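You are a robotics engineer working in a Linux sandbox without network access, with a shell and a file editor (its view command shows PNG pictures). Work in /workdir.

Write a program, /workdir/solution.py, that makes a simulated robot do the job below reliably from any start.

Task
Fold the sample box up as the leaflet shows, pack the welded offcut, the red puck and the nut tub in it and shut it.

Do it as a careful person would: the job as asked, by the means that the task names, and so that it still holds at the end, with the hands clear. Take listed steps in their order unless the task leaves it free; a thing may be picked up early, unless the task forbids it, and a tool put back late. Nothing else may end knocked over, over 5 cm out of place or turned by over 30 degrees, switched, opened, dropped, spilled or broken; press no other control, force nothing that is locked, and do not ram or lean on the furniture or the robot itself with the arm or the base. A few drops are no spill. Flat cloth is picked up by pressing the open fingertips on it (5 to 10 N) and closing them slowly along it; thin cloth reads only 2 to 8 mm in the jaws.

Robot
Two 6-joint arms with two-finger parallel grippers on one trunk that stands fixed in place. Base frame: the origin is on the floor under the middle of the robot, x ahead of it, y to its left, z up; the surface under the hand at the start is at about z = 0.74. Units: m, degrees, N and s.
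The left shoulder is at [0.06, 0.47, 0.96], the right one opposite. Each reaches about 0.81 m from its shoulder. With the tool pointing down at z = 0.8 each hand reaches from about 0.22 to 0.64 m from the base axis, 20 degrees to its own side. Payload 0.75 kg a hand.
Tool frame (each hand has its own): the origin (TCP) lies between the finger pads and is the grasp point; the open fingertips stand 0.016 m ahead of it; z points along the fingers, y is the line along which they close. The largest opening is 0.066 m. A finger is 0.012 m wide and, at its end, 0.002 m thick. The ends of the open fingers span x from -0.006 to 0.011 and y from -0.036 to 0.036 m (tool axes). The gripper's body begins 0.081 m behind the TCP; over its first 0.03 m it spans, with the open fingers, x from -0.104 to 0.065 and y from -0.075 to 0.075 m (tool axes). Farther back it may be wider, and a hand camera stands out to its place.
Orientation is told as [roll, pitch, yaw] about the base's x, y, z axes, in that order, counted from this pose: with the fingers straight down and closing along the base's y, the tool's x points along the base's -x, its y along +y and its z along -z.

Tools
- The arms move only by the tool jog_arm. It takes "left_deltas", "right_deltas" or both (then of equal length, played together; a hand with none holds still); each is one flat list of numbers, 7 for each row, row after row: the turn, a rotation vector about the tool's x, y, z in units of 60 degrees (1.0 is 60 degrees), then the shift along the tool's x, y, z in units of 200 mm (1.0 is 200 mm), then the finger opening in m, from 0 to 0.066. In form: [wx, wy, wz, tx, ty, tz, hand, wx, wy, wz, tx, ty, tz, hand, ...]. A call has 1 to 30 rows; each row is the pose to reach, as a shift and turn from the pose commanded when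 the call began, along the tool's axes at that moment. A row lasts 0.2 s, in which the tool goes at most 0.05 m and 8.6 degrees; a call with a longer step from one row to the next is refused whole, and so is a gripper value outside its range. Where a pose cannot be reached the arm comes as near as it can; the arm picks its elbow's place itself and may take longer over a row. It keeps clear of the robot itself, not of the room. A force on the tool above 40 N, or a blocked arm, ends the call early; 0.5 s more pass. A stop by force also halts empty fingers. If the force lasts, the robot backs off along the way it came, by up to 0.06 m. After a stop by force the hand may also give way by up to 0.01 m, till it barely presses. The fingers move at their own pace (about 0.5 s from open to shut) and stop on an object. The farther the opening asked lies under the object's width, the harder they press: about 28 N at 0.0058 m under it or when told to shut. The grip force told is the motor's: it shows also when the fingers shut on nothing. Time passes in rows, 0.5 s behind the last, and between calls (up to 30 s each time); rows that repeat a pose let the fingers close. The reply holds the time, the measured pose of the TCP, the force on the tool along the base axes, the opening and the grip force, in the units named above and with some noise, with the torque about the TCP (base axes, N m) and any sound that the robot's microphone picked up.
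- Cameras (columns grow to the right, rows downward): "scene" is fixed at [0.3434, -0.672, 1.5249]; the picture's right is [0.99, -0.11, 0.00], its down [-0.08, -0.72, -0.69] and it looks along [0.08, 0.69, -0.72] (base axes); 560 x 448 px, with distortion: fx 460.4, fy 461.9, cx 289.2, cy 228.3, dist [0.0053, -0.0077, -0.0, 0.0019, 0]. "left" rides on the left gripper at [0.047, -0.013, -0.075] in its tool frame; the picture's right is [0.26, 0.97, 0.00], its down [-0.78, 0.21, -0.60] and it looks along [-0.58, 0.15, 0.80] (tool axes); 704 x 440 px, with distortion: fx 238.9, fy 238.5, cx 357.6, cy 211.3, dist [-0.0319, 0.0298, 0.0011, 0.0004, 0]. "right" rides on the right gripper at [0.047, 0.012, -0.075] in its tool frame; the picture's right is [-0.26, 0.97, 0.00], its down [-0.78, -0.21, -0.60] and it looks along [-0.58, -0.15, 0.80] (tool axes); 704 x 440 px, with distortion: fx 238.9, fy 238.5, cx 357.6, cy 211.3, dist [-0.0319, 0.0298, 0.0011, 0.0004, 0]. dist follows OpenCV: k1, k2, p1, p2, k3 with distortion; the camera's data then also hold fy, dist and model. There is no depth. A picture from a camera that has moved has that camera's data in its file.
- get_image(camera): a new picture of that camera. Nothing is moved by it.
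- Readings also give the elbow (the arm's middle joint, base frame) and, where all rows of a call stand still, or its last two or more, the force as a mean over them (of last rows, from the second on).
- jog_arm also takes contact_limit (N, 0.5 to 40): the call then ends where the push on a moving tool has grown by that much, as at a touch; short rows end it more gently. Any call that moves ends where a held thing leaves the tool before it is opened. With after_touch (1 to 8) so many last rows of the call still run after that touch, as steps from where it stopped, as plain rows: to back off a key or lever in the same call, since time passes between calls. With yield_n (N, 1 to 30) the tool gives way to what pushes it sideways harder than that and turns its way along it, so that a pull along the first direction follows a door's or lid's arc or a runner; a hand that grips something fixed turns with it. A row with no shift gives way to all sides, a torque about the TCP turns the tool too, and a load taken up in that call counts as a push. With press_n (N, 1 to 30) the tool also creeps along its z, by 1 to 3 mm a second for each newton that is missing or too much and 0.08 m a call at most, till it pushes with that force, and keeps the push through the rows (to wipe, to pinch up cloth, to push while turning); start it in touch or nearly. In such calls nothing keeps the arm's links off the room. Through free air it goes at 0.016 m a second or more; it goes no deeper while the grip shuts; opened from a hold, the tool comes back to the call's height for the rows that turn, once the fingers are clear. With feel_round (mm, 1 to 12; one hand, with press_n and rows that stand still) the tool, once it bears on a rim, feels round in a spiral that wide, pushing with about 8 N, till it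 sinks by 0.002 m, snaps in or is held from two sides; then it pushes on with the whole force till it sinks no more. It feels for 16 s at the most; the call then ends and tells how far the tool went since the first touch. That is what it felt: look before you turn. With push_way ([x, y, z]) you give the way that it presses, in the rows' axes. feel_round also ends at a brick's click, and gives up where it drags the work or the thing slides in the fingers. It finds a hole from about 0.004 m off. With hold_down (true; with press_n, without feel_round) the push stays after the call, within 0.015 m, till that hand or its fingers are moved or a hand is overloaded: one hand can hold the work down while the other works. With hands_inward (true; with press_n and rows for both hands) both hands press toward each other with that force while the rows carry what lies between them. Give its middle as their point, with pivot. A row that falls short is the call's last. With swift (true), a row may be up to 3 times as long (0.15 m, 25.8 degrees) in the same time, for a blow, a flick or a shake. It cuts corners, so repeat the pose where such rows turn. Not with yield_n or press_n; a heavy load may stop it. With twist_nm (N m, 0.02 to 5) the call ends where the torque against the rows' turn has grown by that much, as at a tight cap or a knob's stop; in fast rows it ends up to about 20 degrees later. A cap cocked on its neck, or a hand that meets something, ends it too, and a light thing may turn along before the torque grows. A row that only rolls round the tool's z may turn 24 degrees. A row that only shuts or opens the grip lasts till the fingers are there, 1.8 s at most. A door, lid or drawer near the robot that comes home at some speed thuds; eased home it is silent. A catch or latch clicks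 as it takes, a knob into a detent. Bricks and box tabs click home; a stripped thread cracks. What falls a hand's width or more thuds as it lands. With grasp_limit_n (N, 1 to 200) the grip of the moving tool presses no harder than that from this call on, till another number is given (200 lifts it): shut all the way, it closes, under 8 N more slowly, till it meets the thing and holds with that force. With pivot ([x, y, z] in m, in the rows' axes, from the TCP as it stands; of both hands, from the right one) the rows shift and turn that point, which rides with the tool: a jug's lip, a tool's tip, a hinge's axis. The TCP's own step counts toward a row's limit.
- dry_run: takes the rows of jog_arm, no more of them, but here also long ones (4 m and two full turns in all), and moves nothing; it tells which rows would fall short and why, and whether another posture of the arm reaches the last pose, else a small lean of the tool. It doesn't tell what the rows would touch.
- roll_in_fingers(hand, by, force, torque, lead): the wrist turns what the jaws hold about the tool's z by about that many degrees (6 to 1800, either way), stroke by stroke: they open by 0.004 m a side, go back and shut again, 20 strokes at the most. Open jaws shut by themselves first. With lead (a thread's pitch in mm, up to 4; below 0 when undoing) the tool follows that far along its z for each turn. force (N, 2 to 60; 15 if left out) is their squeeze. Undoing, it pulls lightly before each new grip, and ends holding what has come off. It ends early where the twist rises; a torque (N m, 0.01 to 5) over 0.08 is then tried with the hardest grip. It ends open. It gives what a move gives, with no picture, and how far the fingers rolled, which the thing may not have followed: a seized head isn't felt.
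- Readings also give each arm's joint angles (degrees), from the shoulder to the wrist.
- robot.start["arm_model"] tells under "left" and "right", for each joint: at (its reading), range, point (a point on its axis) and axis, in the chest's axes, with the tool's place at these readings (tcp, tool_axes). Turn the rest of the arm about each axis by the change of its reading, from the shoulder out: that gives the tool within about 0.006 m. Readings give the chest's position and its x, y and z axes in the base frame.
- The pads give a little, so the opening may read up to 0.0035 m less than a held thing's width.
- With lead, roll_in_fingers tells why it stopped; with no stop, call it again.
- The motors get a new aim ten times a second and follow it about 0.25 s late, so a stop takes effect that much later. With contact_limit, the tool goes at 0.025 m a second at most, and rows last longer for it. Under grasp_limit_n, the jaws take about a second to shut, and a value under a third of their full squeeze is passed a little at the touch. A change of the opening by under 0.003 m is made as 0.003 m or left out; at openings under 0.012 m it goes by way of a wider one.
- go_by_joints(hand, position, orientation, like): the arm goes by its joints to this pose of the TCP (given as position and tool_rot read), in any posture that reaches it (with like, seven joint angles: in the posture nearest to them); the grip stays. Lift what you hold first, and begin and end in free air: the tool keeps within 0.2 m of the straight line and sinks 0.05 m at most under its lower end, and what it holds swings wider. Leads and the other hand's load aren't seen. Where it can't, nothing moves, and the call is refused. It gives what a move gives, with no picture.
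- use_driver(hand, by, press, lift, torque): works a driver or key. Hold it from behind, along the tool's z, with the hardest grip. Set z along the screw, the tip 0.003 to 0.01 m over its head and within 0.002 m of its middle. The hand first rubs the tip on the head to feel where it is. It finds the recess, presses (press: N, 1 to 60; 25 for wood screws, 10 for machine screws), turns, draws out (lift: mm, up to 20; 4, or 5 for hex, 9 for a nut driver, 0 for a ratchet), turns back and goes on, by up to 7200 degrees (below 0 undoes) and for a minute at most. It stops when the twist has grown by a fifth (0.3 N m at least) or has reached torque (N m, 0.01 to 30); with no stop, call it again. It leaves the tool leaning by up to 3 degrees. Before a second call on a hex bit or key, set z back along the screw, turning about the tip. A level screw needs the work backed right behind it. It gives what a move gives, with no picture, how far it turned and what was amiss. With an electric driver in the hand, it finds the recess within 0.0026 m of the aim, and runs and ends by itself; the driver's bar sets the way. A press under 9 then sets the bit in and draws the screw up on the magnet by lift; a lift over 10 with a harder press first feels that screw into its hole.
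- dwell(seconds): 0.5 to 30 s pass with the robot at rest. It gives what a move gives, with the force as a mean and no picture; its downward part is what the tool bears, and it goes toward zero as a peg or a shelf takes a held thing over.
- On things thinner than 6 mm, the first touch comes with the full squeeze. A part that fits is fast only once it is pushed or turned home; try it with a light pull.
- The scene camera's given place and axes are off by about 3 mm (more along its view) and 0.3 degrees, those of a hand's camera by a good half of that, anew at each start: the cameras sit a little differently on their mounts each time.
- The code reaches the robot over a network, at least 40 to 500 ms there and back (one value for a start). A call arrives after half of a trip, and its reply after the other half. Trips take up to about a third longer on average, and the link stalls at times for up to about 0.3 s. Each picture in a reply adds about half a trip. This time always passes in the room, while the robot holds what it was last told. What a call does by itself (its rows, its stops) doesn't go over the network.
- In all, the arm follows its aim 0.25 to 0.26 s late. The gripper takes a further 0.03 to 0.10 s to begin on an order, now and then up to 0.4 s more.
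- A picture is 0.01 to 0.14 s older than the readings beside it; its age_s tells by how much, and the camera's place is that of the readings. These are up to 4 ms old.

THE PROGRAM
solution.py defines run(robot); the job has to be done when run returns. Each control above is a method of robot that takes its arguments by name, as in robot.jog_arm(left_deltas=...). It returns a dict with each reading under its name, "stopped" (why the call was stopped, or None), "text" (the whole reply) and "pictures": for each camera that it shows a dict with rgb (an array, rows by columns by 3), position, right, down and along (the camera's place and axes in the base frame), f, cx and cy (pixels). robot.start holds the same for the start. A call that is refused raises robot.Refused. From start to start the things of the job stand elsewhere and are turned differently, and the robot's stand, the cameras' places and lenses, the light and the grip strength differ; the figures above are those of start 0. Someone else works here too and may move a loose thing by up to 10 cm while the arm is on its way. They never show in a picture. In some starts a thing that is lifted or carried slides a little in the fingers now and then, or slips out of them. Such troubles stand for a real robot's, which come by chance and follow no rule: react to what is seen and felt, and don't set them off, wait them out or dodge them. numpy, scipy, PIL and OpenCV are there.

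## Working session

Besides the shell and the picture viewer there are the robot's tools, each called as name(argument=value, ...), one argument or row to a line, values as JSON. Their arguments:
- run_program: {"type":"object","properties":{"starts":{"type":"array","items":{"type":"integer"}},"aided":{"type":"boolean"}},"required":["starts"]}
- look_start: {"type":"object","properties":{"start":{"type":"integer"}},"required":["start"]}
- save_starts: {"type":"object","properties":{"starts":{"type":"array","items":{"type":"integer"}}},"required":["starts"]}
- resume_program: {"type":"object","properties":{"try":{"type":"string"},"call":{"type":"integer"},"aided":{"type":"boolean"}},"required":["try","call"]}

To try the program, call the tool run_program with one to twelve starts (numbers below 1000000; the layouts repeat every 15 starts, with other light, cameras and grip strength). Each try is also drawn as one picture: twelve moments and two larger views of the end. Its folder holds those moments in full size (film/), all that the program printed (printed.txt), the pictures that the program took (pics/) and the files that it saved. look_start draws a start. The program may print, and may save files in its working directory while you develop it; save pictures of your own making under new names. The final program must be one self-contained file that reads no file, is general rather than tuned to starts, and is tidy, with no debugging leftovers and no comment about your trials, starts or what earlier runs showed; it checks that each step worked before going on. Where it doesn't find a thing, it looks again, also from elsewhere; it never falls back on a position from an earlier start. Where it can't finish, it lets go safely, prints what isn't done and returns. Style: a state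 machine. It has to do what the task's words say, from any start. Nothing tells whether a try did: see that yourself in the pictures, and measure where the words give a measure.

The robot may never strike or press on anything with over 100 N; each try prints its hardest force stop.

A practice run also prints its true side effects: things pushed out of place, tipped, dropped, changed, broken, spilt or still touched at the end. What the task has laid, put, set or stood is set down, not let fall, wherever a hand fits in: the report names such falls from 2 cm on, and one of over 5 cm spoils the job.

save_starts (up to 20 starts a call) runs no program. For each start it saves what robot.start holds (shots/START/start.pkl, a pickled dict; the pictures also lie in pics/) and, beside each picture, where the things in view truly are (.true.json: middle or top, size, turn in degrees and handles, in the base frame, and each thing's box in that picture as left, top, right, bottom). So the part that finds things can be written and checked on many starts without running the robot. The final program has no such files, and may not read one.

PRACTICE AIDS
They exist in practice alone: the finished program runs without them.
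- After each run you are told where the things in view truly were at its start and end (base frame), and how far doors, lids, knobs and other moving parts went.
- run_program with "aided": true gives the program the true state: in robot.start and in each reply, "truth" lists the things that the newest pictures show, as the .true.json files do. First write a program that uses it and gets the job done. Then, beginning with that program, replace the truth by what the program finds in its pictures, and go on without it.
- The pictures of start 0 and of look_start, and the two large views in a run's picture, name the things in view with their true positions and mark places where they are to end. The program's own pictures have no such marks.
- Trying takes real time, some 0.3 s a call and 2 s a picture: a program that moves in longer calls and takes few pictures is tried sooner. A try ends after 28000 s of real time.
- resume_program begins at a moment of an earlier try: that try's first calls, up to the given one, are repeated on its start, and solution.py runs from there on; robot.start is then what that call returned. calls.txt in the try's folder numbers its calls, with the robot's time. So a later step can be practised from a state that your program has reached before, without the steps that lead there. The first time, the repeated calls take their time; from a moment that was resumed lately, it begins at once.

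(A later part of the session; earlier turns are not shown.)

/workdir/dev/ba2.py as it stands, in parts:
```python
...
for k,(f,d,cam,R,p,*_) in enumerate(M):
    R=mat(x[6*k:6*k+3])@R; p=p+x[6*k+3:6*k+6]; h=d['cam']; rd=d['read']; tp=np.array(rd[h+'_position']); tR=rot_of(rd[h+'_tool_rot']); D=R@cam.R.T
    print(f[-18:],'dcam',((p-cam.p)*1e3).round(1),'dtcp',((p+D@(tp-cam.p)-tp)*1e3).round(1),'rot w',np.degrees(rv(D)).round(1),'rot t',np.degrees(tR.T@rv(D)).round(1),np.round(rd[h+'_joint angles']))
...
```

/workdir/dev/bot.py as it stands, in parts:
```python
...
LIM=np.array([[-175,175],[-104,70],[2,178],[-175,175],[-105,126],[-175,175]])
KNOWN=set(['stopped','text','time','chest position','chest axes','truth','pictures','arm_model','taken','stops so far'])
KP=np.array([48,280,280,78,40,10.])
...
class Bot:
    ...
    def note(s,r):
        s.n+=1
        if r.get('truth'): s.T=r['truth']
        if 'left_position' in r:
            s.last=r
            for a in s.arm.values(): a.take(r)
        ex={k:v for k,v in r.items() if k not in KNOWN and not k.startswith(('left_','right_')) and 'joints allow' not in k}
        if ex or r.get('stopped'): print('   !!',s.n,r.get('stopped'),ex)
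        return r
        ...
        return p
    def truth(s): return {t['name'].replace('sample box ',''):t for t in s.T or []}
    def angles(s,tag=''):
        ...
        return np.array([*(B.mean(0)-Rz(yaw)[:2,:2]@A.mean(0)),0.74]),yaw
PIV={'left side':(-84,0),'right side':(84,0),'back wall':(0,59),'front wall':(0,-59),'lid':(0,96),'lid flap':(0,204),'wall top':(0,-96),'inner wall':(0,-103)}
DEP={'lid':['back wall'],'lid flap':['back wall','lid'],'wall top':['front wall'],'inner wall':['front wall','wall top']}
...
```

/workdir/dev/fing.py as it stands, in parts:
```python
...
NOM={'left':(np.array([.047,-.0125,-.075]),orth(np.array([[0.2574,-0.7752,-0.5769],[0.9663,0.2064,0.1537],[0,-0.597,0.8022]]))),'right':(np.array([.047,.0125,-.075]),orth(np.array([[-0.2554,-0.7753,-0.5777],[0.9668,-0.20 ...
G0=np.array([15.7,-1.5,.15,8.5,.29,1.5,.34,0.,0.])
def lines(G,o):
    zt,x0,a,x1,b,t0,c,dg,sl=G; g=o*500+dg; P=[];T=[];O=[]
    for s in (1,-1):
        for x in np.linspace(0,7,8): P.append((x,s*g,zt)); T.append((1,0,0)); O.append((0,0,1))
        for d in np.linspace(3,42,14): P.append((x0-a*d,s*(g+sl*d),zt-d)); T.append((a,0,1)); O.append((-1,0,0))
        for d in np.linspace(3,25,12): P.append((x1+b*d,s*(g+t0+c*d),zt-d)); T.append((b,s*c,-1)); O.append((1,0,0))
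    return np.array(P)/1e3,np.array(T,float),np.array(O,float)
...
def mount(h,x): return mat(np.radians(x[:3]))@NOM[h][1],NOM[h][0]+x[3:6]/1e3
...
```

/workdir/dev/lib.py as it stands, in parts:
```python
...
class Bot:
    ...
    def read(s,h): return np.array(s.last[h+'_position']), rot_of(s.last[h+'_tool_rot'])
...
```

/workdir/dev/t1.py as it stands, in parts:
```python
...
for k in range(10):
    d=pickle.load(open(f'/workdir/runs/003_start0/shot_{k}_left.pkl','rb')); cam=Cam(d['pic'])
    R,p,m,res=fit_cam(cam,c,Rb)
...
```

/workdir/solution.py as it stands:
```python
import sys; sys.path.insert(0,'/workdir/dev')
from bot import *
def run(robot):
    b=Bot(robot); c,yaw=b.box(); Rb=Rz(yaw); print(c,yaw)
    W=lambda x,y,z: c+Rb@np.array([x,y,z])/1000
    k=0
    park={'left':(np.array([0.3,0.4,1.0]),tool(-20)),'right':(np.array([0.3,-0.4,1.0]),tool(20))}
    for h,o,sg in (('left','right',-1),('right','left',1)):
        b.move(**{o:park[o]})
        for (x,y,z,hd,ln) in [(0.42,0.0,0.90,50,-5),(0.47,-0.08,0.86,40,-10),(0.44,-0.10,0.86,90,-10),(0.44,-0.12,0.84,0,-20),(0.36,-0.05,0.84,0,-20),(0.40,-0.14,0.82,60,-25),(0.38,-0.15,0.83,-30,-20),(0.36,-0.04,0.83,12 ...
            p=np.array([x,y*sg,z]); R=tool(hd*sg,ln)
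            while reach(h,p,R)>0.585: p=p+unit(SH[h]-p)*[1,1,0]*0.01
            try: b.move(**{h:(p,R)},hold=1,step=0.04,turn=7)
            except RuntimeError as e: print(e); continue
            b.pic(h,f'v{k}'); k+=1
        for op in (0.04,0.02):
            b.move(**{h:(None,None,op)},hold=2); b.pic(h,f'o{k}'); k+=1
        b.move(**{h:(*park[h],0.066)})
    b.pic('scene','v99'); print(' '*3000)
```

```bash
cd /workdir; python3 - <<'E'
s=open('dev/fing.py').read()
s=s.replace("G0=np.array([15.7,-1.5,.15,8.5,.29,1.5,.34,0.,0.])","G0=np.array([15.5,-1.2,.36,8.4,.21,1.6,.41,-.07,.1])")
s=s.replace("g=o*500+dg","g=o*500").replace("P.append((x,s*g,zt))","P.append((x,s*g,zt+dg*(x-3.5)))")
open('dev/fing.py','w').write(s)
E
python3 dev/fing.py
```

```text
[16.8446 -1.4282  0.3479  8.1712  0.2207  3.363   0.3624 -0.0225  0.0936] 0.07783108356293982
[16.5568 -1.3485  0.3587  8.235   0.2132  2.7583  0.3946 -0.0125  0.0978] 0.07467332488079674
[-0.0517  0.0017  0.0167  0.0428  0.1904  0.0853] [0.0959 0.0672 0.1049 1.369  0.8707 1.4564]
[(13, 'left'), (13, 'right'), (14, 'left'), (14, 'right')] [[-0.0533 -0.0082 -0.0224 -1.386   0.1273  2.1223]
 [ 0.0198  0.2055  0.0484  1.1341  1.1483 -0.2395]
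 [-0.2322 -0.0942  0.1018  1.0721  0.8881 -1.8453]
 [ 0.0671 -0.0335 -0.0733 -0.4676  1.0932 -0.33  ]] [[ 0.0011  0.0124 -0.1061 -0.5921  0.6001  0.0773]
 [-0.0312 -0.0105  0.135  -0.519  -0.2912  0.1224]]
(0, 'left') 0.0659 [ 0.07  0.06 -0.07 -0.59  0.76  0.41] 68 0.07
(0, 'right') 0.0659 [-0.12  0.03  0.08 -0.5  -0.49  0.44] 68 0.06
(13, 'left') 0.066 [ 0.03  0.04  0.03 -1.38  0.33  2.41] 68 0.06
(13, 'right') 0.066 [-0.11  0.25 -0.01  1.16  0.89 -0.02] 68 0.11
(13, 'right') 0.02 [ 0.04  0.4  -0.38  0.22  0.32  2.38] 50 0.16
(13, 'left') 0.02 [-0.05  0.24  0.29 -1.93  0.7   3.56] 54 0.11
(13, 'right') 0.04 [-0.1   0.48 -0.04  0.79  0.84  0.08] 68 0.12
(13, 'left') 0.04 [ 0.04  0.19  0.08 -1.53  0.41  2.34] 68 0.09
(13, 'right') 0.066 [-0.09  0.12 -0.04  1.32  0.86  0.16] 68 0.1
(13, 'right') 0.066 [-0.02  0.36  0.09  0.99  1.11  0.01] 51 0.17
(13, 'right') 0.066 [-0.07  0.28 -0.    1.13  0.94 -0.01] 62 0.14
(13, 'right') 0.066 [-0.03  0.18  0.03  1.21  1.06  0.2 ] 64 0.11
(13, 'right') 0.066 [-0.08  0.15 -0.03  1.28  0.88  0.17] 68 0.11
(13, 'right') 0.066 [-0.08  0.15 -0.05  1.29  0.86  0.16] 68 0.11
(13, 'right') 0.066 [-0.08  0.15 -0.02  1.27  0.89  0.13] 68 0.11
(13, 'right') 0.066 [-0.11  0.18 -0.05  1.23  0.83  0.1 ] 68 0.1
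(13, 'left') 0.066 [ 0.04  0.01  0.02 -1.36  0.31  2.45] 68 0.07
(13, 'left') 0.066 [ 0.02  0.01  0.01 -1.37  0.28  2.47] 68 0.06
(13, 'left') 0.066 [ 0.02  0.03 -0.   -1.39  0.25  2.43] 65 0.05
(13, 'left') 0.066 [ 0.04  0.03  0.03 -1.37  0.33  2.43] 68 0.06
(13, 'left') 0.066 [ 0.01  0.01  0.05 -1.3   0.34  2.31] 65 0.07
(13, 'left') 0.066 [ 0.02  0.02  0.02 -1.37  0.3   2.45] 68 0.07
(13, 'left') 0.066 [ 0.02 -0.    0.01 -1.35  0.28  2.48] 68 0.07
(13, 'left') 0.066 [ 0.02  0.01  0.02 -1.36  0.28  2.48] 67 0.06
(13, 'left') 0.066 [ 0.04  0.01  0.03 -1.36  0.34  2.49] 68 0.06
(13, 'left') 0.066 [ 0.02  0.03  0.02 -1.38  0.3   2.46] 68 0.07
```

```bash
cd /workdir
cat > dev/core.py <<'E'
import cv2
import numpy as np
from scipy.ndimage import map_coordinates
from scipy.optimize import least_squares
from scipy.spatial.transform import Rotation

# Lengths are in millimetres, angles in degrees and forces in newtons throughout.

HANDS = ('left', 'right')
X, Y, Z = np.eye(3)
TABLE = 740.0


def vec(*v):
    return np.array(v, float)


def unit(v):
    return np.asarray(v, float) / np.linalg.norm(v)


def rot(v):
    """Rotation matrix of a rotation vector."""
    return cv2.Rodrigues(np.radians(np.asarray(v, float)))[0]


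def rotvec(R):
    return Rotation.from_matrix(R).as_rotvec(degrees=True)


def sin(a):
    return np.sin(np.radians(a))


def cos(a):
    return np.cos(np.radians(a))


def atan2(y, x):
    return np.degrees(np.arctan2(y, x))


def acos(c):
    return np.degrees(np.arccos(np.clip(c, -1, 1)))


def wrap(a):
    return (a + 180) % 360 - 180


def orthonormal(M):
    u, _, vt = np.linalg.svd(np.asarray(M, float))
    return u @ vt


def frame(z, y):
    """Tool axes with the fingers along z, closing as nearly along y as can be."""
    z = unit(z)
    y = unit(y - z * (z @ y))
    return np.c_[np.cross(y, z), y, z]


# ---------------------------------------------------------------- arm kinematics

SHOULDER = {'left': vec(60, 470, 960), 'right': vec(60, -470, 960)}
JOINT_SIGN = {'left': -1.0, 'right': 1.0}
UPPER_ARM, ELBOW_BEND, FOREARM, WRIST_TO_TCP = np.hypot(300, 60), atan2(60, 300), 300.0, 199.7
FLANGE = np.array([[0, 0, 1.0], [0, 1, 0], [-1, 0, 0]])
FINGERS_DOWN = np.diag([-1.0, 1.0, -1.0])
JOINT_RANGE = np.array([[-175, 175], [-104, 70], [2, 178], [-175, 175], [-105, 126], [-175, 175]])
JOINT_STIFFNESS = vec(48, 280, 280, 78, 40, 10) * np.radians(1000)   # N mm a degree


def forward(hand, q):
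    """TCP, tool axes, and the Jacobian (shift and turn of the TCP for a degree of each joint)."""
    s = JOINT_SIGN[hand]
    waist = rot(Z * s * q[0])
    elbow = SHOULDER[hand] + waist @ rot(Y * (q[1] + ELBOW_BEND)) @ Z * UPPER_ARM
    forearm = waist @ rot(Y * (q[1] + q[2] - 90))
    wrist = elbow + forearm @ X * FOREARM
    rolled = forearm @ rot(X * s * q[3])
    R = rolled @ rot(Y * q[4]) @ rot(X * s * q[5]) @ FLANGE
    p = wrist + WRIST_TO_TCP * R[:, 2]
    axes = np.array([s * Z, waist @ Y, waist @ Y, s * forearm @ X, rolled @ Y, s * R[:, 2]])
    arms = p - np.array([SHOULDER[hand], SHOULDER[hand], elbow, wrist, wrist, wrist])
    return p, R, np.r_[np.radians(np.cross(axes, arms)).T, axes.T]


def inverse(hand, p, R, near=None):
    s = JOINT_SIGN[hand]
    w = p - WRIST_TO_TCP * R[:, 2] - SHOULDER[hand]
    d = np.linalg.norm(w)
    waist = atan2(w[1], w[0])
    shoulder = atan2(np.hypot(w[0], w[1]), w[2]) - ELBOW_BEND \
        - acos((UPPER_ARM ** 2 + d * d - FOREARM ** 2) / (2 * UPPER_ARM * d))
    elbow = acos((d * d - UPPER_ARM ** 2 - FOREARM ** 2) / (2 * UPPER_ARM * FOREARM)) + ELBOW_BEND
    M = (rot(Z * waist) @ rot(Y * (shoulder + elbow - 90))).T @ R @ FLANGE.T
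    q = vec(s * waist, shoulder, elbow, s * atan2(M[1, 0], -M[2, 0]), acos(M[0, 0]), s * atan2(M[0, 1], M[0, 2]))
    flipped = np.r_[q[:3], wrap(q[3] + 180), -q[4], wrap(q[5] + 180)]
    return flipped if near is not None and abs(flipped - near).sum() < abs(q - near).sum() else q


def stretch(hand, p, R):
    """Distance from the shoulder to the wrist."""
    return np.linalg.norm(p - WRIST_TO_TCP * R[:, 2] - SHOULDER[hand])


def servo_lag(q):
    """How far each joint rests from its command: a sag, and half the width of its friction band."""
    reach = UPPER_ARM * sin(q[1] + ELBOW_BEND) + FOREARM * sin(q[1] + q[2])
    lowering, raising = 0.22, 1.65 + (reach - 380) * 0.005
    return vec(0, (raising + lowering) / 2, 0.42, 0, 0.1, 0), vec(0.08, (raising - lowering) / 2, 0.55, 0.2, 0.25, 0.15)


# ---------------------------------------------------------------- the box

CARD = 3.0


class Panel:
    """A piece of the blank. Box axes: from the middle of the base, y toward the lid, z up from the table."""

    def __init__(self, parent, pivot, axis, outline):
        self.parent, self.axis = parent, np.asarray(axis, float)
        self.pivot = vec(*pivot, CARD / 2)
        self.outline = np.array(outline, float)


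def whole(half):
    return half + [(-x, y) for x, y in half[::-1]]


def lay_out_blank():
    panels = {
        'base': Panel(None, (0, 0), Z, whole([(84, -59.2), (84, 59)])),
        'front': Panel('base', (0, -59.2), -X, whole([(84, -59.2), (85.5, -64), (85.5, -96.4)])),
        'top': Panel('front', (0, -96.4), -X, whole([(81.2, -96.4), (81.2, -103.1)])),
        'inner': Panel('top', (0, -103.1), -X, whole([(81.2, -103.1), (78.4, -138), (63, -138), (61.6, -141),
                                                      (30, -141), (28.6, -138)])),
        'back': Panel('base', (0, 59), X, whole([(84, 59), (84, 96)])),
        'lid': Panel('back', (0, 96), X, whole([(79.7, 96), (79.7, 204)])),
        'flap': Panel('lid', (0, 204), X, whole([(74.5, 204), (63.3, 232.7)])),
    }
    for s in (1, -1):
        def mirrored(points):
            return [(s * x, y) for x, y in points]
        panels['side', s] = Panel('base', (84 * s, 0), -s * Y, mirrored([(84, -56.2), (120.9, -56.2), (120.9, 56.2), (84, 56.2)]))
        panels['front ear', s] = Panel(('side', s), (0, -55.7), -X, mirrored([(87, -56.2), (87, -103), (109, -103), (119, -83), (119, -56.2)]))
        panels['back ear', s] = Panel(('side', s), (0, 55.7), X, mirrored([(87, 56.2), (87, 100.1), (109, 100.1), (119, 80.2), (119, 56.2)]))
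        panels['wing', s] = Panel('lid', (79.5 * s, 0), -s * Y, mirrored([(79.7, 197.5), (108.4, 186.5), (108.4, 134.6), (102.8, 122.9), (96.9, 113.7),
                                                                          (91.2, 107.7), (85.2, 103.8), (79.7, 102.7)]))
    return panels


PANELS = lay_out_blank()
NAMES = list(PANELS)
HINGES = NAMES[1:]


def chain(name):
    return [] if name == 'base' else chain(PANELS[name].parent) + [name]


def place_panels(angles, origin=np.zeros(3), axes=np.eye(3)):
    """Rotation and shift that take each panel from the flat blank to its place."""
    placed = {'base': (axes, origin)}
    for name in HINGES:
        panel = PANELS[name]
        R, t = placed[panel.parent]
        turn = rot(panel.axis * angles.get(name, 0.0))
        placed[name] = (R @ turn, t + R @ (panel.pivot - turn @ panel.pivot))
    return placed


def inside(outline, points):
    a, b = outline, np.roll(outline, -1, 0)
    x, y = points[:, :1], points[:, 1:2]
    crossing = a[:, 0] + (y - a[:, 1]) * (b[:, 0] - a[:, 0]) / (b[:, 1] - a[:, 1] + 1e-12)
    return (((a[:, 1] > y) != (b[:, 1] > y)) & (x < crossing)).sum(1) % 2 == 1


def sample_edges(step=4.0):
    """Points along the panels' edges: panel number, place on the blank, outward normal, and whether it is a crease."""
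    rows = []
    for number, panel in enumerate(PANELS.values()):
        for a, b in zip(panel.outline, np.roll(panel.outline, -1, 0)):
            length = np.linalg.norm(b - a)
            if length < 8:
                continue
            normal = vec(b[1] - a[1], a[0] - b[0]) / length
            if inside(panel.outline, ((a + b) / 2 + normal)[None])[0]:
                normal = -normal
            for share in np.linspace(2.5 / length, 1 - 2.5 / length, max(2, int(length / step))):
                point = a + (b - a) * share
                crease = any(inside(other.outline, (point + 0.5 * normal)[None])[0] for other in PANELS.values())
                rows.append((number, *point, CARD / 2, *normal, 0, crease))
    rows = np.array(rows)
    return rows[:, 0].astype(int), rows[:, 1:4], rows[:, 4:7], rows[:, 7] > 0


EDGE_PANEL, EDGE_POINT, EDGE_NORMAL, EDGE_IS_CREASE = sample_edges()


def cast(placed, eye, targets):
    """For each ray from the eye to a target and each panel: at what share of the way the ray meets it (inf if never)."""
    hits = np.full((len(targets), len(NAMES)), np.inf)
    for number, name in enumerate(NAMES):
        R, t = placed[name]
        start = (eye - t) @ R
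        ways = (targets - eye) @ R
        for level in (CARD, 0.0) if start[2] < CARD / 2 else (0.0, CARD):
            share = (level - start[2]) / (ways[:, 2] + 1e-12)
            met = (share > 0) & inside(PANELS[name].outline, start[:2] + share[:, None] * ways[:, :2])
            hits[met, number] = share[met]
    return hits


# ---------------------------------------------------------------- cameras

MOUNT = {
    'left': (vec(47, -12.5, -75), orthonormal([[0.2574, -0.7752, -0.5769], [0.9663, 0.2064, 0.1537], [0, -0.597, 0.8022]])),
    'right': (vec(47, 12.5, -75), orthonormal([[-0.2554, -0.7753, -0.5777], [0.9668, -0.2052, -0.152], [0, -0.5973, 0.802]])),
}
TIP = vec(3.5, 0, 16.4)   # middle of the closed fingertips, in tool axes


class View:
    """A picture, with the lens and the place of its camera."""

    def __init__(self, picture):
        self.rgb = np.asarray(picture['rgb'], np.float32)
        self.eye = 1000 * np.array(picture['position'], float)
        self.axes = orthonormal(np.array([picture['right'], picture['down'], picture['along']]).T)
        self.K = np.array([[picture['f'], 0, picture['cx']], [0, picture.get('fy', picture['f']), picture['cy']], [0, 0, 1.0]])
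        self.dist = np.array(picture.get('dist', np.zeros(5)), float)

    def project(self, points):
        c = (points - self.eye) @ self.axes
        depth = np.maximum(c[..., 2], 0.1)
        x, y = c[..., 0] / depth, c[..., 1] / depth
        k1, k2, p1, p2, k3 = self.dist
        r2 = np.minimum(x * x + y * y, 6)
        gain = 1 + r2 * (k1 + r2 * (k2 + r2 * k3))
        u = x * gain + 2 * p1 * x * y + p2 * (r2 + 2 * x * x)
        v = y * gain + p1 * (r2 + 2 * y * y) + 2 * p2 * x * y
        return np.stack([self.K[0, 0] * u + self.K[0, 2], self.K[1, 1] * v + self.K[1, 2]], -1)

    def rays(self, pixels):
        flat = cv2.undistortPointsIter(np.asarray(pixels, float).reshape(-1, 1, 2), self.K, self.dist, None, None, (3, 30, 1e-9))
        return np.c_[flat.reshape(-1, 2), np.ones(len(flat))] @ self.axes.T

    def on_level(self, pixels, z):
        rays = self.rays(pixels)
        return self.eye + rays * ((z - self.eye[2]) / rays[:, 2])[:, None]

    def colours(self, pixels):
        at = [pixels[..., 1], pixels[..., 0]]
        return np.stack([map_coordinates(self.rgb[..., k], at, order=1) for k in range(3)], -1)

    def normals(self, points, along, outward):
        """Pixels of points on edges, and the edges' outward normals in the picture."""
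        pixels = self.project(points)
        tangent = self.project(points + 0.1 * along) - pixels
        normal = np.c_[tangent[:, 1], -tangent[:, 0]] / (np.linalg.norm(tangent, axis=1)[:, None] + 1e-9)
        return pixels, normal * np.sign(((self.project(points + 0.1 * outward) - pixels) * normal).sum(1))[:, None]

    def find_steps(self, pixels, normals, reach, accept):
        """How far along each normal the nearest strong step in colour lies that `accept` allows (nan if none)."""
        half = 5
        offsets = np.arange(-np.ceil(reach.max()) - half / 2, np.ceil(reach.max()) + half / 2 + 0.1, 0.5)
        across = np.c_[normals[:, 1], -normals[:, 0]][:, None]
        line = pixels[:, None] + offsets[None, :, None] * normals[:, None]
        colour = sum(self.colours(line + k * across) for k in (-1, 0, 1)) / 3
        within, beyond = colour[:, :-2 * half], colour[:, 2 * half:]
        middle = offsets[half:-half]
        strength = np.linalg.norm(colour[:, half + 2:2 - half] - colour[:, half - 2:-half - 2], axis=-1)
        peak = np.zeros(strength.shape, bool)
        peak[:, 1:-1] = (strength[:, 1:-1] >= strength[:, :-2]) & (strength[:, 1:-1] >= strength[:, 2:])
        allowed = peak & accept(within, beyond) & (abs(middle) <= reach[:, None]) & (strength > 7)
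        score = np.where(allowed, np.minimum(strength, 40) * (1.3 - abs(middle) / reach[:, None]), 0)
        best, rows = np.clip(score.argmax(1), 1, len(middle) - 2), np.arange(len(pixels))
        a, b, c = (strength[rows, best + k] for k in (-1, 0, 1))
        found = middle[best] + 0.25 * (a - c) / np.minimum(a - 2 * b + c, -1e-6)
        return np.where(score.max(1) > 0, found, np.nan)


def is_dark(c):
    return c.max(-1) < 62


def is_card(c):
    r, g, b = c[..., 0], c[..., 1], c[..., 2]
    return (r > 1.05 * g) & (r < 1.5 * g) & (b < 0.9 * g) & (b > 0.45 * g) & (r > 55)


def is_green(c):
    return (c[..., 1] > 1.17 * c[..., 0]) & (c[..., 1] > c[..., 2]) & (c[..., 1] > 30)


def finger_lines(opening):
    """Points, directions and outward sides of the edges that the hand's camera sees of its fingers."""
    rows = []
    for s in (1, -1):
        gap = opening / 2
        rows += [(x, s * gap, 16.5, *X, *Z) for x in np.linspace(0, 7, 8)]
        rows += [(-1.35 - 0.359 * d, s * (gap + 0.098 * d), 16.56 - d, 0.359, -0.098 * s, 1, *-X) for d in np.linspace(3, 42, 14)]
        rows += [(8.23 + 0.213 * d, s * (gap + 2.76 + 0.395 * d), 16.56 - d, 0.213, 0.395 * s, -1, *X) for d in np.linspace(3, 25, 12)]
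    rows = np.array(rows)
    return rows[:, :3], rows[:, 3:6], rows[:, 6:]


def calibrate_mount(hand, picture, opening):
    """Where the camera sits on the hand, told by the outline of the open fingers."""
    view = View(picture)
    points, along, outward = finger_lines(opening)

    def seat(x):
        view.eye, view.axes = MOUNT[hand][0] + x[:3], rot(x[3:]) @ MOUNT[hand][1]

    x = np.zeros(6)
    for reach, scale in ((11, 3), (4, 1), (2, 0.3)):
        seat(x)
        pixels, normals = view.normals(points, along, outward)
        steps = view.find_steps(pixels, normals, np.full(len(points), reach),
                                lambda a, b: (a.max(-1) < 80) & (b.max(-1) > a.max(-1) + 25))
        seen = np.isfinite(steps)

        def misfit(x):
            seat(x)
            return np.r_[(((view.project(points) - pixels) * normals).sum(1) - steps)[seen], 0.2 * x[:3], 3 * x[3:]]
        x = least_squares(misfit, x, loss='soft_l1', f_scale=scale).x
    seat(x)
    return view.eye, view.axes


# ---------------------------------------------------------------- what is known of the box and the arms

POSE, ANGLES = slice(0, 6), slice(6, 6 + len(HINGES))
ARM = {'left': slice(21, 30), 'right': slice(30, 39)}
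SCENE, JITTER, STATE_SIZE = slice(39, 45), slice(45, 51), 51
SLOT = {name: ANGLES.start + k for k, name in enumerate(HINGES)}


class Belief:
    """Gaussian estimate of the box's pose, its hinge angles, the arms' joint offsets and the scene camera's seat."""

    def __init__(self):
        self.x = np.zeros(STATE_SIZE)
        self.x[2] = TABLE
        spread = np.full(STATE_SIZE, 0.02)
        spread[SCENE] = [4, 4, 4, 0.35, 0.35, 0.35]
        for hand in HANDS:
            spread[ARM[hand]] = [0.8, 0.8, 0.8, 2, 1.5, 2.5, 3, 3, 3]
        self.cov = np.diag(spread ** 2)
        self.mount = dict(MOUNT)

    def copy(self):
        other = Belief()
        other.x, other.cov, other.mount = self.x.copy(), self.cov.copy(), self.mount
        return other

    def reset(self, index, value, spread):
        index = np.arange(STATE_SIZE)[index]
        self.x[index], self.cov[index], self.cov[:, index] = value, 0, 0
        self.cov[index, index] = np.square(spread)

    def loosen(self, shift, turn):
        """Allow for the box having slid on the table."""
        self.cov[[0, 1, 5], [0, 1, 5]] += vec(shift, shift, turn) ** 2

    def expect(self, name, angle, spread):
        self.reset(SLOT[name], angle, spread)

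    def angle(self, name):
        return self.x[SLOT[name]]

    def spread(self, name):
        return np.sqrt(self.cov[SLOT[name], SLOT[name]])

    @property
    def angles(self):
        return dict(zip(HINGES, self.x[ANGLES]))

    @property
    def origin(self):
        return self.x[:3].copy()

    @property
    def axes(self):
        return rot(vec(self.x[3], self.x[4], 0)) @ rot(Z * self.x[5])

    def to_world(self, point):
        return self.origin + np.asarray(point, float) @ self.axes.T

    def to_box(self, point):
        return (point - self.origin) @ self.axes

    def placed(self):
        return place_panels(self.angles, self.origin, self.axes)

    def tool(self, hand, q):
        offsets = self.x[ARM[hand]]
        p, R, jacobian = forward(hand, q + offsets[:6])
        return p + offsets[6:], R, jacobian

    def joints(self, hand, p, R, near=None):
        offsets = self.x[ARM[hand]]
        return inverse(hand, p - offsets[6:], R, near) - offsets[:6]

    def seat(self, view, camera, given):
        """Put the view's camera where the estimate has it. Returns how it shifts and turns with the state."""
        change = np.zeros((6, STATE_SIZE))
        if camera == 'scene':
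            view.eye, view.axes = given[0] + self.x[SCENE][:3], rot(self.x[SCENE][3:]) @ given[1]
            change[:, SCENE] = np.eye(6)
            return change
        p, R, jacobian = self.tool(camera, given)
        arm = R @ self.mount[camera][0]
        view.eye, view.axes = p + arm + self.x[JITTER][:3], rot(self.x[JITTER][3:]) @ R @ self.mount[camera][1]
        jacobian[:3] += np.radians(np.cross(jacobian[3:].T, arm)).T
        change[:, ARM[camera]] = np.c_[jacobian, np.eye(6)[:, :3]]
        change[:, JITTER] = np.eye(6)
        return change

    def edges(self, view, camera_change):
        """The box's edges that the view should show: pixels, normals, their change with the state, and whether card lies behind."""
        placed = self.placed()
        R = np.array([placed[name][0] for name in NAMES])[EDGE_PANEL]
        t = np.array([placed[name][1] for name in NAMES])[EDGE_PANEL]
        points = np.einsum('nij,nj->ni', R, EDGE_POINT) + t
        outward, up = np.einsum('nij,nj->ni', R, EDGE_NORMAL), R[:, :, 2]
        along = np.cross(up, outward)
        _, normals = view.normals(points, along, outward)
        lean = ((view.project(points + up) - view.project(points)) * normals).sum(1)
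        points = points + up * np.sign(lean)[:, None] * CARD / 2
        pixels = view.project(points)
        gradient = np.stack([((view.project(points + 0.05 * e) - pixels) * normals).sum(1) / 0.05 for e in np.eye(3)], 1)
        scale = np.linalg.norm(gradient, axis=1) + 1e-9
        height, width = view.rgb.shape[:2]
        shown = (pixels.min(1) > 5) & (pixels[:, 0] < width - 6) & (pixels[:, 1] < height - 6) \
            & ((points - view.eye) @ view.axes[:, 2] > 25)
        sideways = gradient / scale[:, None] ** 2
        distance = np.linalg.norm(points - view.eye, axis=1)
        shown &= (1 - cast(placed, view.eye, points + 0.5 * sideways).min(1)) * distance < 2.5
        behind = np.minimum(cast(placed, view.eye, points + 1.5 * sideways).min(1), cast(placed, view.eye, points + 4 * sideways).min(1))
        on_card = np.isfinite(behind)
        shown &= ~on_card | ((behind - 1) * distance > 5)

        def turning(pivot):
            return np.radians(np.cross(points - pivot, gradient))
        change = -np.c_[gradient, turning(view.eye)] @ camera_change
        change[:, POSE] += np.c_[gradient, turning(self.origin)]
        for name in HINGES:
            R, t = placed[name]
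            moved = np.isin(EDGE_PANEL, [k for k, other in enumerate(NAMES) if name in chain(other)])
            change[:, SLOT[name]] = moved * (turning(R @ PANELS[name].pivot + t) @ (R @ PANELS[name].axis))
        return np.nonzero(shown)[0], pixels[shown], normals[shown], change[shown], on_card[shown]

    def absorb(self, view, camera, given):
        """Fit the estimate to the edges in a view. Returns the edge points that fit, and those that were looked for."""
        self.reset(JITTER, 0, [0.4, 0.4, 0.4, 0.06, 0.06, 0.06])
        prior, information = self.x.copy(), np.linalg.inv(self.cov)
        fitting = index = np.zeros(0, int)
        for limit, tolerance in ((30, 6), (18, 3), (10, 1.5), (5, 0.8), (3, 0.5), (2, 0.4)):
            index, pixels, normals, change, on_card = self.edges(view, self.seat(view, camera, given))
            if len(index) < 8:
                break
            reach = np.clip(3 * np.sqrt(((change @ self.cov) * change).sum(1)), 2, limit)
            steps = view.find_steps(pixels, normals, reach, lambda a, b: is_card(a) & np.where(
                on_card[:, None], is_card(b), ~is_card(b) & (is_green(b) | ~is_dark(b))))
            seen = np.isfinite(steps)
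            H, steps, noise = change[seen], steps[seen], np.where(on_card[seen], 2.5, 1.0) * (0.6 + tolerance)
            update = np.zeros(STATE_SIZE)
            for easing in (3, 1.5, 1, 1):
                weight = 1 / (1 + ((steps - H @ update) / (tolerance * easing)) ** 2) / noise ** 2
                total = information + H.T @ (weight[:, None] * H)
                update = np.linalg.solve(total, H.T @ (weight * steps) + information @ (prior - self.x))
            self.x += update
            fitting = index[seen][abs(steps - H @ update) < 1]
        else:
            self.cov = np.linalg.inv(total)
        self.seat(view, camera, given)
        return fitting, index
E
cat > dev/t4.py <<'E'
import sys,glob,pickle,time; sys.path.insert(0,'/workdir/dev')
from core import *
np.set_printoptions(precision=2,suppress=True,linewidth=200)
TP=np.load('dev/true_start_pose.npy')
def qof(rd,h):
    R=Rotation.from_euler('xyz',rd[h+'_tool_rot'],degrees=True).as_matrix()@FINGERS_DOWN
    return inverse(h,1000*np.array(rd[h+'_position']),R,np.delete(rd[h+'_joint angles'],2))
b=Belief(); b.reset([0,1,5],TP[13]+[3,-3,1],[5,5,2])
st=pickle.load(open('shots/13/start.pkl','rb'))
for h in HANDS: b.mount[h]=calibrate_mount(h,st['pictures'][h],66); print(b.mount[h][0]-MOUNT[h][0])
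for k in [99]+list(range(10))+list(range(12,22)):
    d=pickle.load(open(glob.glob(f'runs/012_start13/shot_v{k}_*')[0],'rb')); v=View(d['pic']); h=d['cam']
    given=(v.eye,v.axes) if h=='scene' else qof(d['read'],h)
    if h!='scene': p0=b.to_box(b.tool(h,given)[0])
    t=time.time(); f,i=b.absorb(v,h,given)
    print(k,h,len(f),len(i),b.x[[0,1,5]]-TP[13],round(time.time()-t,2),'' if h=='scene' else (b.to_box(b.tool(h,given)[0])-p0,b.x[JITTER],b.x[ARM[h]]))
E
python3 dev/t4.py
```

```text
[-1.37  0.16  2.11]
[ 1.35  1.05 -0.23]
99 scene 274 279 [4.96 1.45 0.11] 0.11 
0 left 185 243 [4.95 1.   0.07] 0.11 (array([ 3.52,  0.46, -1.2 ]), array([ 0.  ,  0.  , -0.01, -0.  , -0.  ,  0.  ]), array([-0.35,  0.08, -0.05,  0.34, -0.79,  1.8 ,  0.11,  0.25, -0.46]))
1 left 109 166 [4.56 0.9  0.11] 0.09 (array([ 0.21, -0.12,  0.02]), array([ 0.01, -0.1 , -0.03, -0.02, -0.  ,  0.01]), array([-0.31,  0.02,  0.01,  0.39, -0.81,  1.91,  0.3 ,  0.44, -0.74]))
2 left 153 226 [4.59 1.17 0.1 ] 0.09 (array([ 0.09, -0.4 ,  0.23]), array([-0.06, -0.13,  0.19, -0.01,  0.  ,  0.02]), array([-0.31,  0.05, -0.16,  0.38, -0.6 ,  1.95,  0.28,  0.22, -1.16]))
3 left 115 163 [4.51 1.22 0.11] 0.09 (array([0.07, 0.04, 0.06]), array([ 0.16,  0.  ,  0.12, -0.01, -0.02,  0.01]), array([-0.32,  0.02, -0.05,  0.4 , -0.7 ,  1.95,  0.32,  0.19, -0.8 ]))
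4 left 203 280 [4.44 1.26 0.11] 0.1 (array([-0.08,  0.11,  0.02]), array([ 0.17,  0.13,  0.2 ,  0.01, -0.04,  0.01]), array([-0.31, -0.05,  0.14,  0.37, -0.84,  1.97,  0.36,  0.18, -0.47]))
5 left 111 206 [4.43 1.27 0.11] 0.09 (array([ 0.06, -0.07, -0.03]), array([ 0.06, -0.17, -0.09, -0.01, -0.  , -0.  ]), array([-0.31, -0.05,  0.1 ,  0.37, -0.8 ,  1.98,  0.36,  0.19, -0.71]))
6 left 129 162 [4.56 0.77 0.12] 0.09 (array([0.42, 0.14, 0.28]), array([ 0.3 ,  0.17,  0.09,  0.01, -0.04,  0.02]), array([-0.28,  0.23, -0.14,  0.39, -0.86,  2.01,  0.28,  0.53,  0.86]))
7 left 159 204 [4.61 0.8  0.11] 0.08 (array([ 0.03, -0.02, -0.02]), array([-0.1 ,  0.13, -0.16,  0.04, -0.01,  0.02]), array([-0.29,  0.24, -0.18,  0.39, -0.82,  2.01,  0.25,  0.49,  0.74]))
8 left 100 137 [4.51 0.86 0.12] 0.09 (array([ 0.07, -0.04,  0.03]), array([ 0.21, -0.08,  0.04, -0.02, -0.02,  0.02]), array([-0.29,  0.18, -0.11,  0.39, -0.84,  2.02,  0.3 ,  0.46,  0.55]))
9 left 182 243 [4.46 1.03 0.12] 0.09 (array([ 0.02, -0.13,  0.04]), array([-0.17, -0.45,  0.  , -0.02,  0.03,  0.01]), array([-0.3 ,  0.16, -0.06,  0.4 , -0.83,  2.01,  0.32,  0.35,  0.52]))
12 right 185 260 [2.51 0.34 0.04] 0.11 (array([ 6.22, -2.79,  2.31]), array([ 0.05,  0.01,  0.02, -0.  ,  0.  , -0.  ]), array([-1.35, -0.01, -0.11,  2.54,  1.21,  1.01,  2.76,  0.64,  1.06]))
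13 right 122 191 [ 1.39  0.14 -0.06] 0.09 (array([0.94, 0.87, 0.3 ]), array([ 0.1 ,  0.13, -0.07,  0.  ,  0.  ,  0.01]), array([-1.24, -0.05, -0.13,  2.72,  1.41,  1.23,  3.99,  0.18,  0.66]))
14 right 219 287 [ 1.32  0.21 -0.07] 0.09 (array([0.05, 0.04, 0.01]), array([ 0.01,  0.06,  0.07,  0.02, -0.  , -0.  ]), array([-1.22, -0.03, -0.19,  2.74,  1.44,  1.26,  4.05, -0.  ,  0.59]))
15 right 78 111 [ 1.38  0.32 -0.07] 0.08 (array([-0.03, -0.08, -0.01]), array([-0.11, -0.14,  0.02, -0.01,  0.01,  0.01]), array([-1.21,  0.03, -0.32,  2.73,  1.5 ,  1.27,  3.98, -0.16,  0.55]))
16 right 160 221 [ 0.41  0.53 -0.17] 0.09 (array([-0.1 , -0.54,  0.09]), array([ 0.05, -0.23, -0.11, -0.04,  0.01, -0.  ]), array([-0.97, -0.01,  0.02,  2.77,  1.25,  1.62,  4.98, -1.25,  1.86]))
17 right 105 160 [ 0.43  0.48 -0.16] 0.08 (array([-0.04,  0.01,  0.04]), array([-0.04,  0.05,  0.04, -0.  ,  0.01,  0.01]), array([-0.98, -0.02,  0.06,  2.76,  1.23,  1.6 ,  4.96, -1.15,  1.98]))
18 right 57 94 [ 0.17  0.15 -0.18] 0.08 (array([-0.56, -0.45, -0.25]), array([-0.2 , -0.19, -0.1 , -0.01,  0.02, -0.01]), array([-0.98, -0.37,  0.54,  2.75,  1.09,  1.62,  5.3 , -0.74,  1.04]))
19 right 176 238 [ 0.19  0.24 -0.19] 0.09 (array([-0.16,  0.02,  0.09]), array([-0.18,  0.09,  0.37,  0.03,  0.02,  0.  ]), array([-0.95, -0.32,  0.5 ,  2.75,  1.07,  1.65,  5.27, -0.93,  1.38]))
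20 right 72 112 [ 0.22  0.29 -0.19] 0.08 (array([-0.01, -0.05, -0.02]), array([-0.09, -0.08, -0.04, -0.01,  0.01,  0.03]), array([-0.94, -0.28,  0.44,  2.74,  1.1 ,  1.65,  5.25, -1.  ,  1.43]))
21 right 131 188 [ 0.29  0.29 -0.18] 0.09 (array([-0.04, -0.06, -0.03]), array([-0.11, -0.06, -0.12, -0.01,  0.01,  0.01]), array([-0.95, -0.27,  0.42,  2.74,  1.1 ,  1.63,  5.17, -0.94,  1.46]))
```

```bash
cd /workdir; cat >> dev/core.py <<'E'


# ---------------------------------------------------------------- moving the arms

OPEN = 66.0


class Trouble(Exception):
    """A move or a step did not go as planned."""


class Aim:
    """What a hand is to do: its TCP, tool axes, finger opening, and the force it puts on what it touches."""

    def __init__(self, p, R, opening, push=(0, 0, 0)):
        self.p, self.R, self.opening, self.push = np.asarray(p, float), R, opening, np.asarray(push, float)

    @staticmethod
    def tip(point, R, opening, finger=0, push=(0, 0, 0)):
        """With the end of one finger (+1 or -1), or the middle between both (0), at a point."""
        return Aim(point - R @ (TIP + Y * finger * opening / 2), R, opening, push)

    def fingertip(self, finger=0):
        return self.p + self.R @ (TIP + Y * finger * self.opening / 2)

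    def but(self, shift=(0, 0, 0), opening=None, push=None):
        return Aim(self.p + shift, self.R, self.opening if opening is None else opening, self.push if push is None else push)

    def toward(self, other, share):
        def mix(a, b):
            return a + (b - a) * share
        return Aim(mix(self.p, other.p), self.R @ rot(share * rotvec(self.R.T @ other.R)),
                   mix(self.opening, other.opening), mix(self.push, other.push))


class Arm:
    def __init__(self, hand, reply):
        self.hand = hand
        self.read(reply)
        self.wanted = self.q.copy()                    # joint readings aimed at
        self.sent = self.q - servo_lag(self.q)[0]      # joint angles of the last command
        self.way = np.zeros(6)                         # which way each joint last went
        self.aimed_opening, self.push = min(self.opening, OPEN), np.zeros(3)
        self.resting = self.q.copy()                   # `wanted`, without the part that makes the push

    def read(self, reply):
        hand = self.hand
        R = Rotation.from_euler('xyz', reply[hand + '_tool_rot'], degrees=True).as_matrix() @ FINGERS_DOWN
        self.q = inverse(hand, 1000 * np.array(reply[hand + '_position']), R, np.delete(reply[hand + '_joint angles'], 2))
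        self.opening, self.force = 1000 * reply[hand + '_opening'], np.array(reply[hand + '_force'])

    def rows(self, belief, aims):
        """jog_arm rows for the aims, led so as to make up for the joints' sag and friction."""
        start, axes, _ = forward(self.hand, self.sent)
        rows = []
        for aim in aims:
            self.resting = q = belief.joints(self.hand, aim.p, aim.R, self.resting)
            q = q + forward(self.hand, q)[2][:3].T @ aim.push / np.radians(1) / JOINT_STIFFNESS
            self.way = np.clip(self.way + (q - self.wanted) / 0.15, -1, 1)
            sag, band = servo_lag(q)
            self.wanted, self.sent = q, q - sag + band * self.way
            self.aimed_opening, self.push = aim.opening, aim.push
            p, R, _ = forward(self.hand, self.sent)
            rows += [*rotvec(axes.T @ R) / 60, *(p - start) @ axes / 200, np.clip(aim.opening, 0, OPEN) / 1000]
        return [float(v) for v in rows]

    def settle(self):
        """In free air the readings tell where the command really lies."""
        sag, band = servo_lag(self.q)
        middle = self.q - sag
        self.sent = np.where(abs(self.way) > 0.99, middle + band * self.way,
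                             np.clip(self.sent, middle - 1.3 * band, middle + 1.3 * band))

    def halt(self):
        self.sent, self.wanted, self.resting = self.q.copy(), self.q.copy(), self.q.copy()
        self.way, self.push = np.zeros(6), np.zeros(3)


class Body:
    """The robot: moves its hands to aims given in true places, and keeps the belief up to date with its pictures."""

    def __init__(self, robot):
        self.robot = robot
        self.arms = {hand: Arm(hand, robot.start) for hand in HANDS}
        self.belief = Belief()

    def call(self, control, **arguments):
        reply = getattr(self.robot, control)(**arguments)
        if 'left_position' in reply:
            for arm in self.arms.values():
                arm.read(reply)
        return reply

    def aim(self, hand):
        arm = self.arms[hand]
        return Aim(*self.belief.tool(hand, arm.resting)[:2], arm.aimed_opening, arm.push)

    def actual(self, hand):
        arm = self.arms[hand]
        return Aim(*self.belief.tool(hand, arm.q)[:2], arm.opening)

    def move(self, paths, step=25.0, turn=6.0, stay=0, free=False, **options):
        """Take each hand through its list of aims (of equal length), at most `step` mm and `turn` degrees a row."""
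        paths = {hand: [self.aim(hand)] + list(path) for hand, path in paths.items()}
        aims = {hand: [] for hand in paths}
        for k in range(1, len(next(iter(paths.values())))):
            pairs = {hand: (path[k - 1], path[k]) for hand, path in paths.items()}
            count = int(np.ceil(max(max(np.linalg.norm(b.p - a.p) / step, np.linalg.norm(rotvec(a.R.T @ b.R)) / turn,
                                        np.linalg.norm(b.push - a.push) / 4, 0.5) for a, b in pairs.values()) - 1e-6))
            for hand, (a, b) in pairs.items():
                aims[hand] += [a.toward(b, (i + 1) / count) for i in range(count)]
        for hand, row in aims.items():
            row += row[-1:] * stay
            for aim in row:
                if not reachable(hand, aim):
                    raise Trouble(f'the {hand} hand cannot reach {aim.p.round()}')
        for first in range(0, len(row), 30):
            deltas = {hand + '_deltas': self.arms[hand].rows(self.belief, aims[hand][first:first + 30]) for hand in aims}
            reply = self.call('jog_arm', **deltas, **options)
            if reply['stopped']:
                for arm in self.arms.values():
                    arm.halt()
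                raise Trouble(reply['stopped'])
        if free:
            for hand in aims:
                self.arms[hand].settle()
        return reply

    def picture(self, camera):
        return self.call('get_image', camera=camera)['pictures'][camera]

    def look(self, camera):
        view = View(self.picture(camera))
        given = (view.eye, view.axes) if camera == 'scene' else self.arms[camera].q
        view.fitting, view.sought = self.belief.absorb(view, camera, given)
        return view


def reachable(hand, aim, margin=0.0):
    q = inverse(hand, aim.p, aim.R)
    return stretch(hand, aim.p, aim.R) < 600 - margin \
        and bool(((q > JOINT_RANGE[:, 0] + 2 + margin / 2) & (q < JOINT_RANGE[:, 1] - 2 - margin / 2)).all())
E
sed -i 's|JOINT_STIFFNESS = .*|JOINT_STIFFNESS = 1000 * np.radians(vec(48, 280, 280, 78, 40, 10))   # N mm a degree|' dev/core.py
cat > dev/aid.py <<'E'
import os,pickle,re,sys
from core import *
import core
np.set_printoptions(precision=1,suppress=True,linewidth=220)
KNOWN=set(['stopped','text','time','chest position','chest axes','truth','pictures','arm_model','taken','stops so far'])
TRUE={'front':'front wall','top':'wall top','inner':'inner wall','back':'back wall','lid':'lid','flap':'lid flap'}
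for s,n in ((1,'right'),(-1,'left')):
    TRUE['side',s]=n+' side'; TRUE['front ear',s]=n+' front ear'; TRUE['back ear',s]=n+' back ear'; TRUE['wing',s]=n+' lid wing'
def short(k): return k if isinstance(k,str) else ''.join(w[0] for w in k[0].split()).upper()+'+-'[k[1]<0]
def draw(belief,view,path,scale=1):
    im=cv2.resize(view.rgb.astype(np.uint8)[...,::-1].copy(),None,fx=scale,fy=scale,interpolation=cv2.INTER_CUBIC)
    idx,px,n,_,oc=belief.edges(view,np.zeros((6,STATE_SIZE)))
    for i,p,o in zip(idx,px,oc):
        cv2.circle(im,tuple(int(v) for v in np.round(((p+.5)*scale-.5)*4)),3,((255,0,0) if o else (0,255,255)) if i in view.fitting else (0,0,255),-1,cv2.LINE_AA,2)
    cv2.imwrite(path,im)
class Dev:
    """mixin: logging, truth, saved shots, resume"""
    def call(self,control,**kw):
        r=super().call(control,**kw); self.n=getattr(self,'n',0)+1; self.last=r
        if r.get('truth'): self.T={t['name'].replace('sample box ',''):t for t in r['truth']}
        ex={k:v for k,v in r.items() if k not in KNOWN and not k.startswith(('left_','right_')) and 'joints allow' not in k}
        if ex or r.get('stopped'): print('   !!',self.n,r.get('stopped'),ex)
        return r
    def picture(self,camera):
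        p=super().picture(camera); self.lastpic=p; return p
    def look(self,camera,*a,**k):
        before=self.belief.copy(); v=super().look(camera,*a,**k)
        pickle.dump(dict(cam=camera,pic=self.lastpic,q={h:a.q for h,a in self.arms.items()},o={h:a.opening for h,a in self.arms.items()},x=before.x,cov=before.cov,mount=before.mount,after=self.belief.x,truth=getattr(self,'T',None)),open(f'look_{self.n:03d}.pkl','wb'))
        draw(self.belief,v,f'look_{self.n:03d}.jpg')
        return v
    def true_angles(self): return {k:self.T[v]['now'] for k,v in TRUE.items() if v in getattr(self,'T',{})}
    def report(self,tag='',hand=None,est=False):
        A=self.true_angles(); s=' '.join(f'{short(k)}={a:.0f}'+(f'({self.belief.angle(k):.0f})' if est else '') for k,a in A.items() if abs(a)>0.9 or (est and abs(self.belief.angle(k))>1))
        t=getattr(self,'T',{}).get('sample box'); 
        if t: s+=f" box{[round(1000*v) for v in t['centre']]} {t['yaw']:.0f} t{t['tilt']}"
        if est: s+=f' est{self.belief.x[[0,1,5]]}'
        for h in ([hand] if isinstance(hand,str) else hand or []):
            a=self.actual(h); m=self.aim(h); s+=f' | {h[0]} err{(a.p-m.p)@self.belief.axes} r{rotvec(a.R@m.R.T)@self.belief.axes} o={a.opening:.1f} F{self.arms[h].force@self.belief.axes}'
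        print(f'[{self.n}] {tag}:',s)
    def seed(self):
        self.n=0; st=self.robot.start; self.T={t['name'].replace('sample box ',''):t for t in st['truth']}
        k=int(re.search(r'start(\d+)',os.getcwd()).group(1))%15
        self.belief.reset([0,1,5],np.load('/workdir/dev/true_start_pose.npy')[k],[3,3,1])
        for h in HANDS: self.belief.mount[h]=calibrate_mount(h,st['pictures'][h],66)
    def save(self):
        pickle.dump((self.n,self.belief.x,self.belief.cov,self.belief.mount,{h:dict(a.__dict__) for h,a in self.arms.items()},getattr(self,'memory',None)),open(f'state_{self.n:03d}.pkl','wb')); print('   saved',self.n)
    def load(self,path):
        self.n,self.belief.x,self.belief.cov,self.belief.mount,arms,mem=pickle.load(open('/workdir/runs/'+path,'rb'))
        for h,d in arms.items(): self.arms[h].__dict__.update(d)
        if mem is not None: self.memory=mem
class DevBody(Dev,Body): pass
def down(heading,lean=0,spin=0): return rot(Z*heading)@rot(-Y*lean)@FINGERS_DOWN@rot(Z*spin)
E
cat > solution.py <<'E'
import sys; sys.path.insert(0,'/workdir/dev')
from aid import *
def run(robot):
    try: job(robot)
    except Trouble as e: print('TROUBLE',e)
def job(robot):
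    b=DevBody(robot); b.seed(); B=b.belief; h='right'; s=-1
    b.move({'left':[Aim([300,330,1000],down(-30),66)],'right':[Aim([400,-60,880],down(60,0),66)]},step=40,turn=8,stay=1,free=True)
    b.look(h); b.report('seen',h,True)
    y0=-10; a=25
    def pose(phi,w,lift=0,push=0,lean=5):
        A=B.axes; out=A@X*s; 
        R0=frame(A@vec(0,sin(lean),-cos(lean)),-A@X)       # +y finger is the outer one for s=-1
        R=rot(A@Y*(-s)*phi)@R0
        return Aim.tip(B.to_world([s*(84-a),y0,3+lift]),R,w,-1,-Z*push)
    b.move({h:[pose(-2,66,25)]},stay=1,free=True); b.look(h); b.report('above',h,True)
    b.move({h:[pose(-2,66,6)]},stay=1,free=True,step=8); b.report('near',h)
    b.move({h:[pose(-2,66,0),pose(-2,66,0,14)]},stay=1,step=3); b.look(h); b.report('pressed',h,True); b.save()
    def at(th,c,squeeze):
        e=vec(a+37*cos(th),37*sin(th)-3+1.5*(1-cos(th))); r=np.linalg.norm(e); d=np.degrees(np.arcsin(c/r))
        return atan2(e[1],e[0])-d+2*0, r*cos(d)-0.2*c-squeeze
    b.move({h:[pose(-2,58,0,14)]},stay=3,grasp_limit_n=14); b.report('closed',h)
    for th in (5,10,15,20,30,40,50):
        phi,w=at(th,0,4)
        b.move({h:[pose(phi,w,0,14)]},stay=1,turn=2); b.report(f'th{th} phi{phi:.0f} w{w:.0f}',h)
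    b.picture(h); b.picture('scene')
    b.move({h:[pose(phi,66,0,14)]},stay=3); b.report('released',h)
    b.move({h:[pose(-2,66,0,14)]},stay=3); b.report('back',h); b.save()
    b.picture(h)
E
```

```text
(no output)
```

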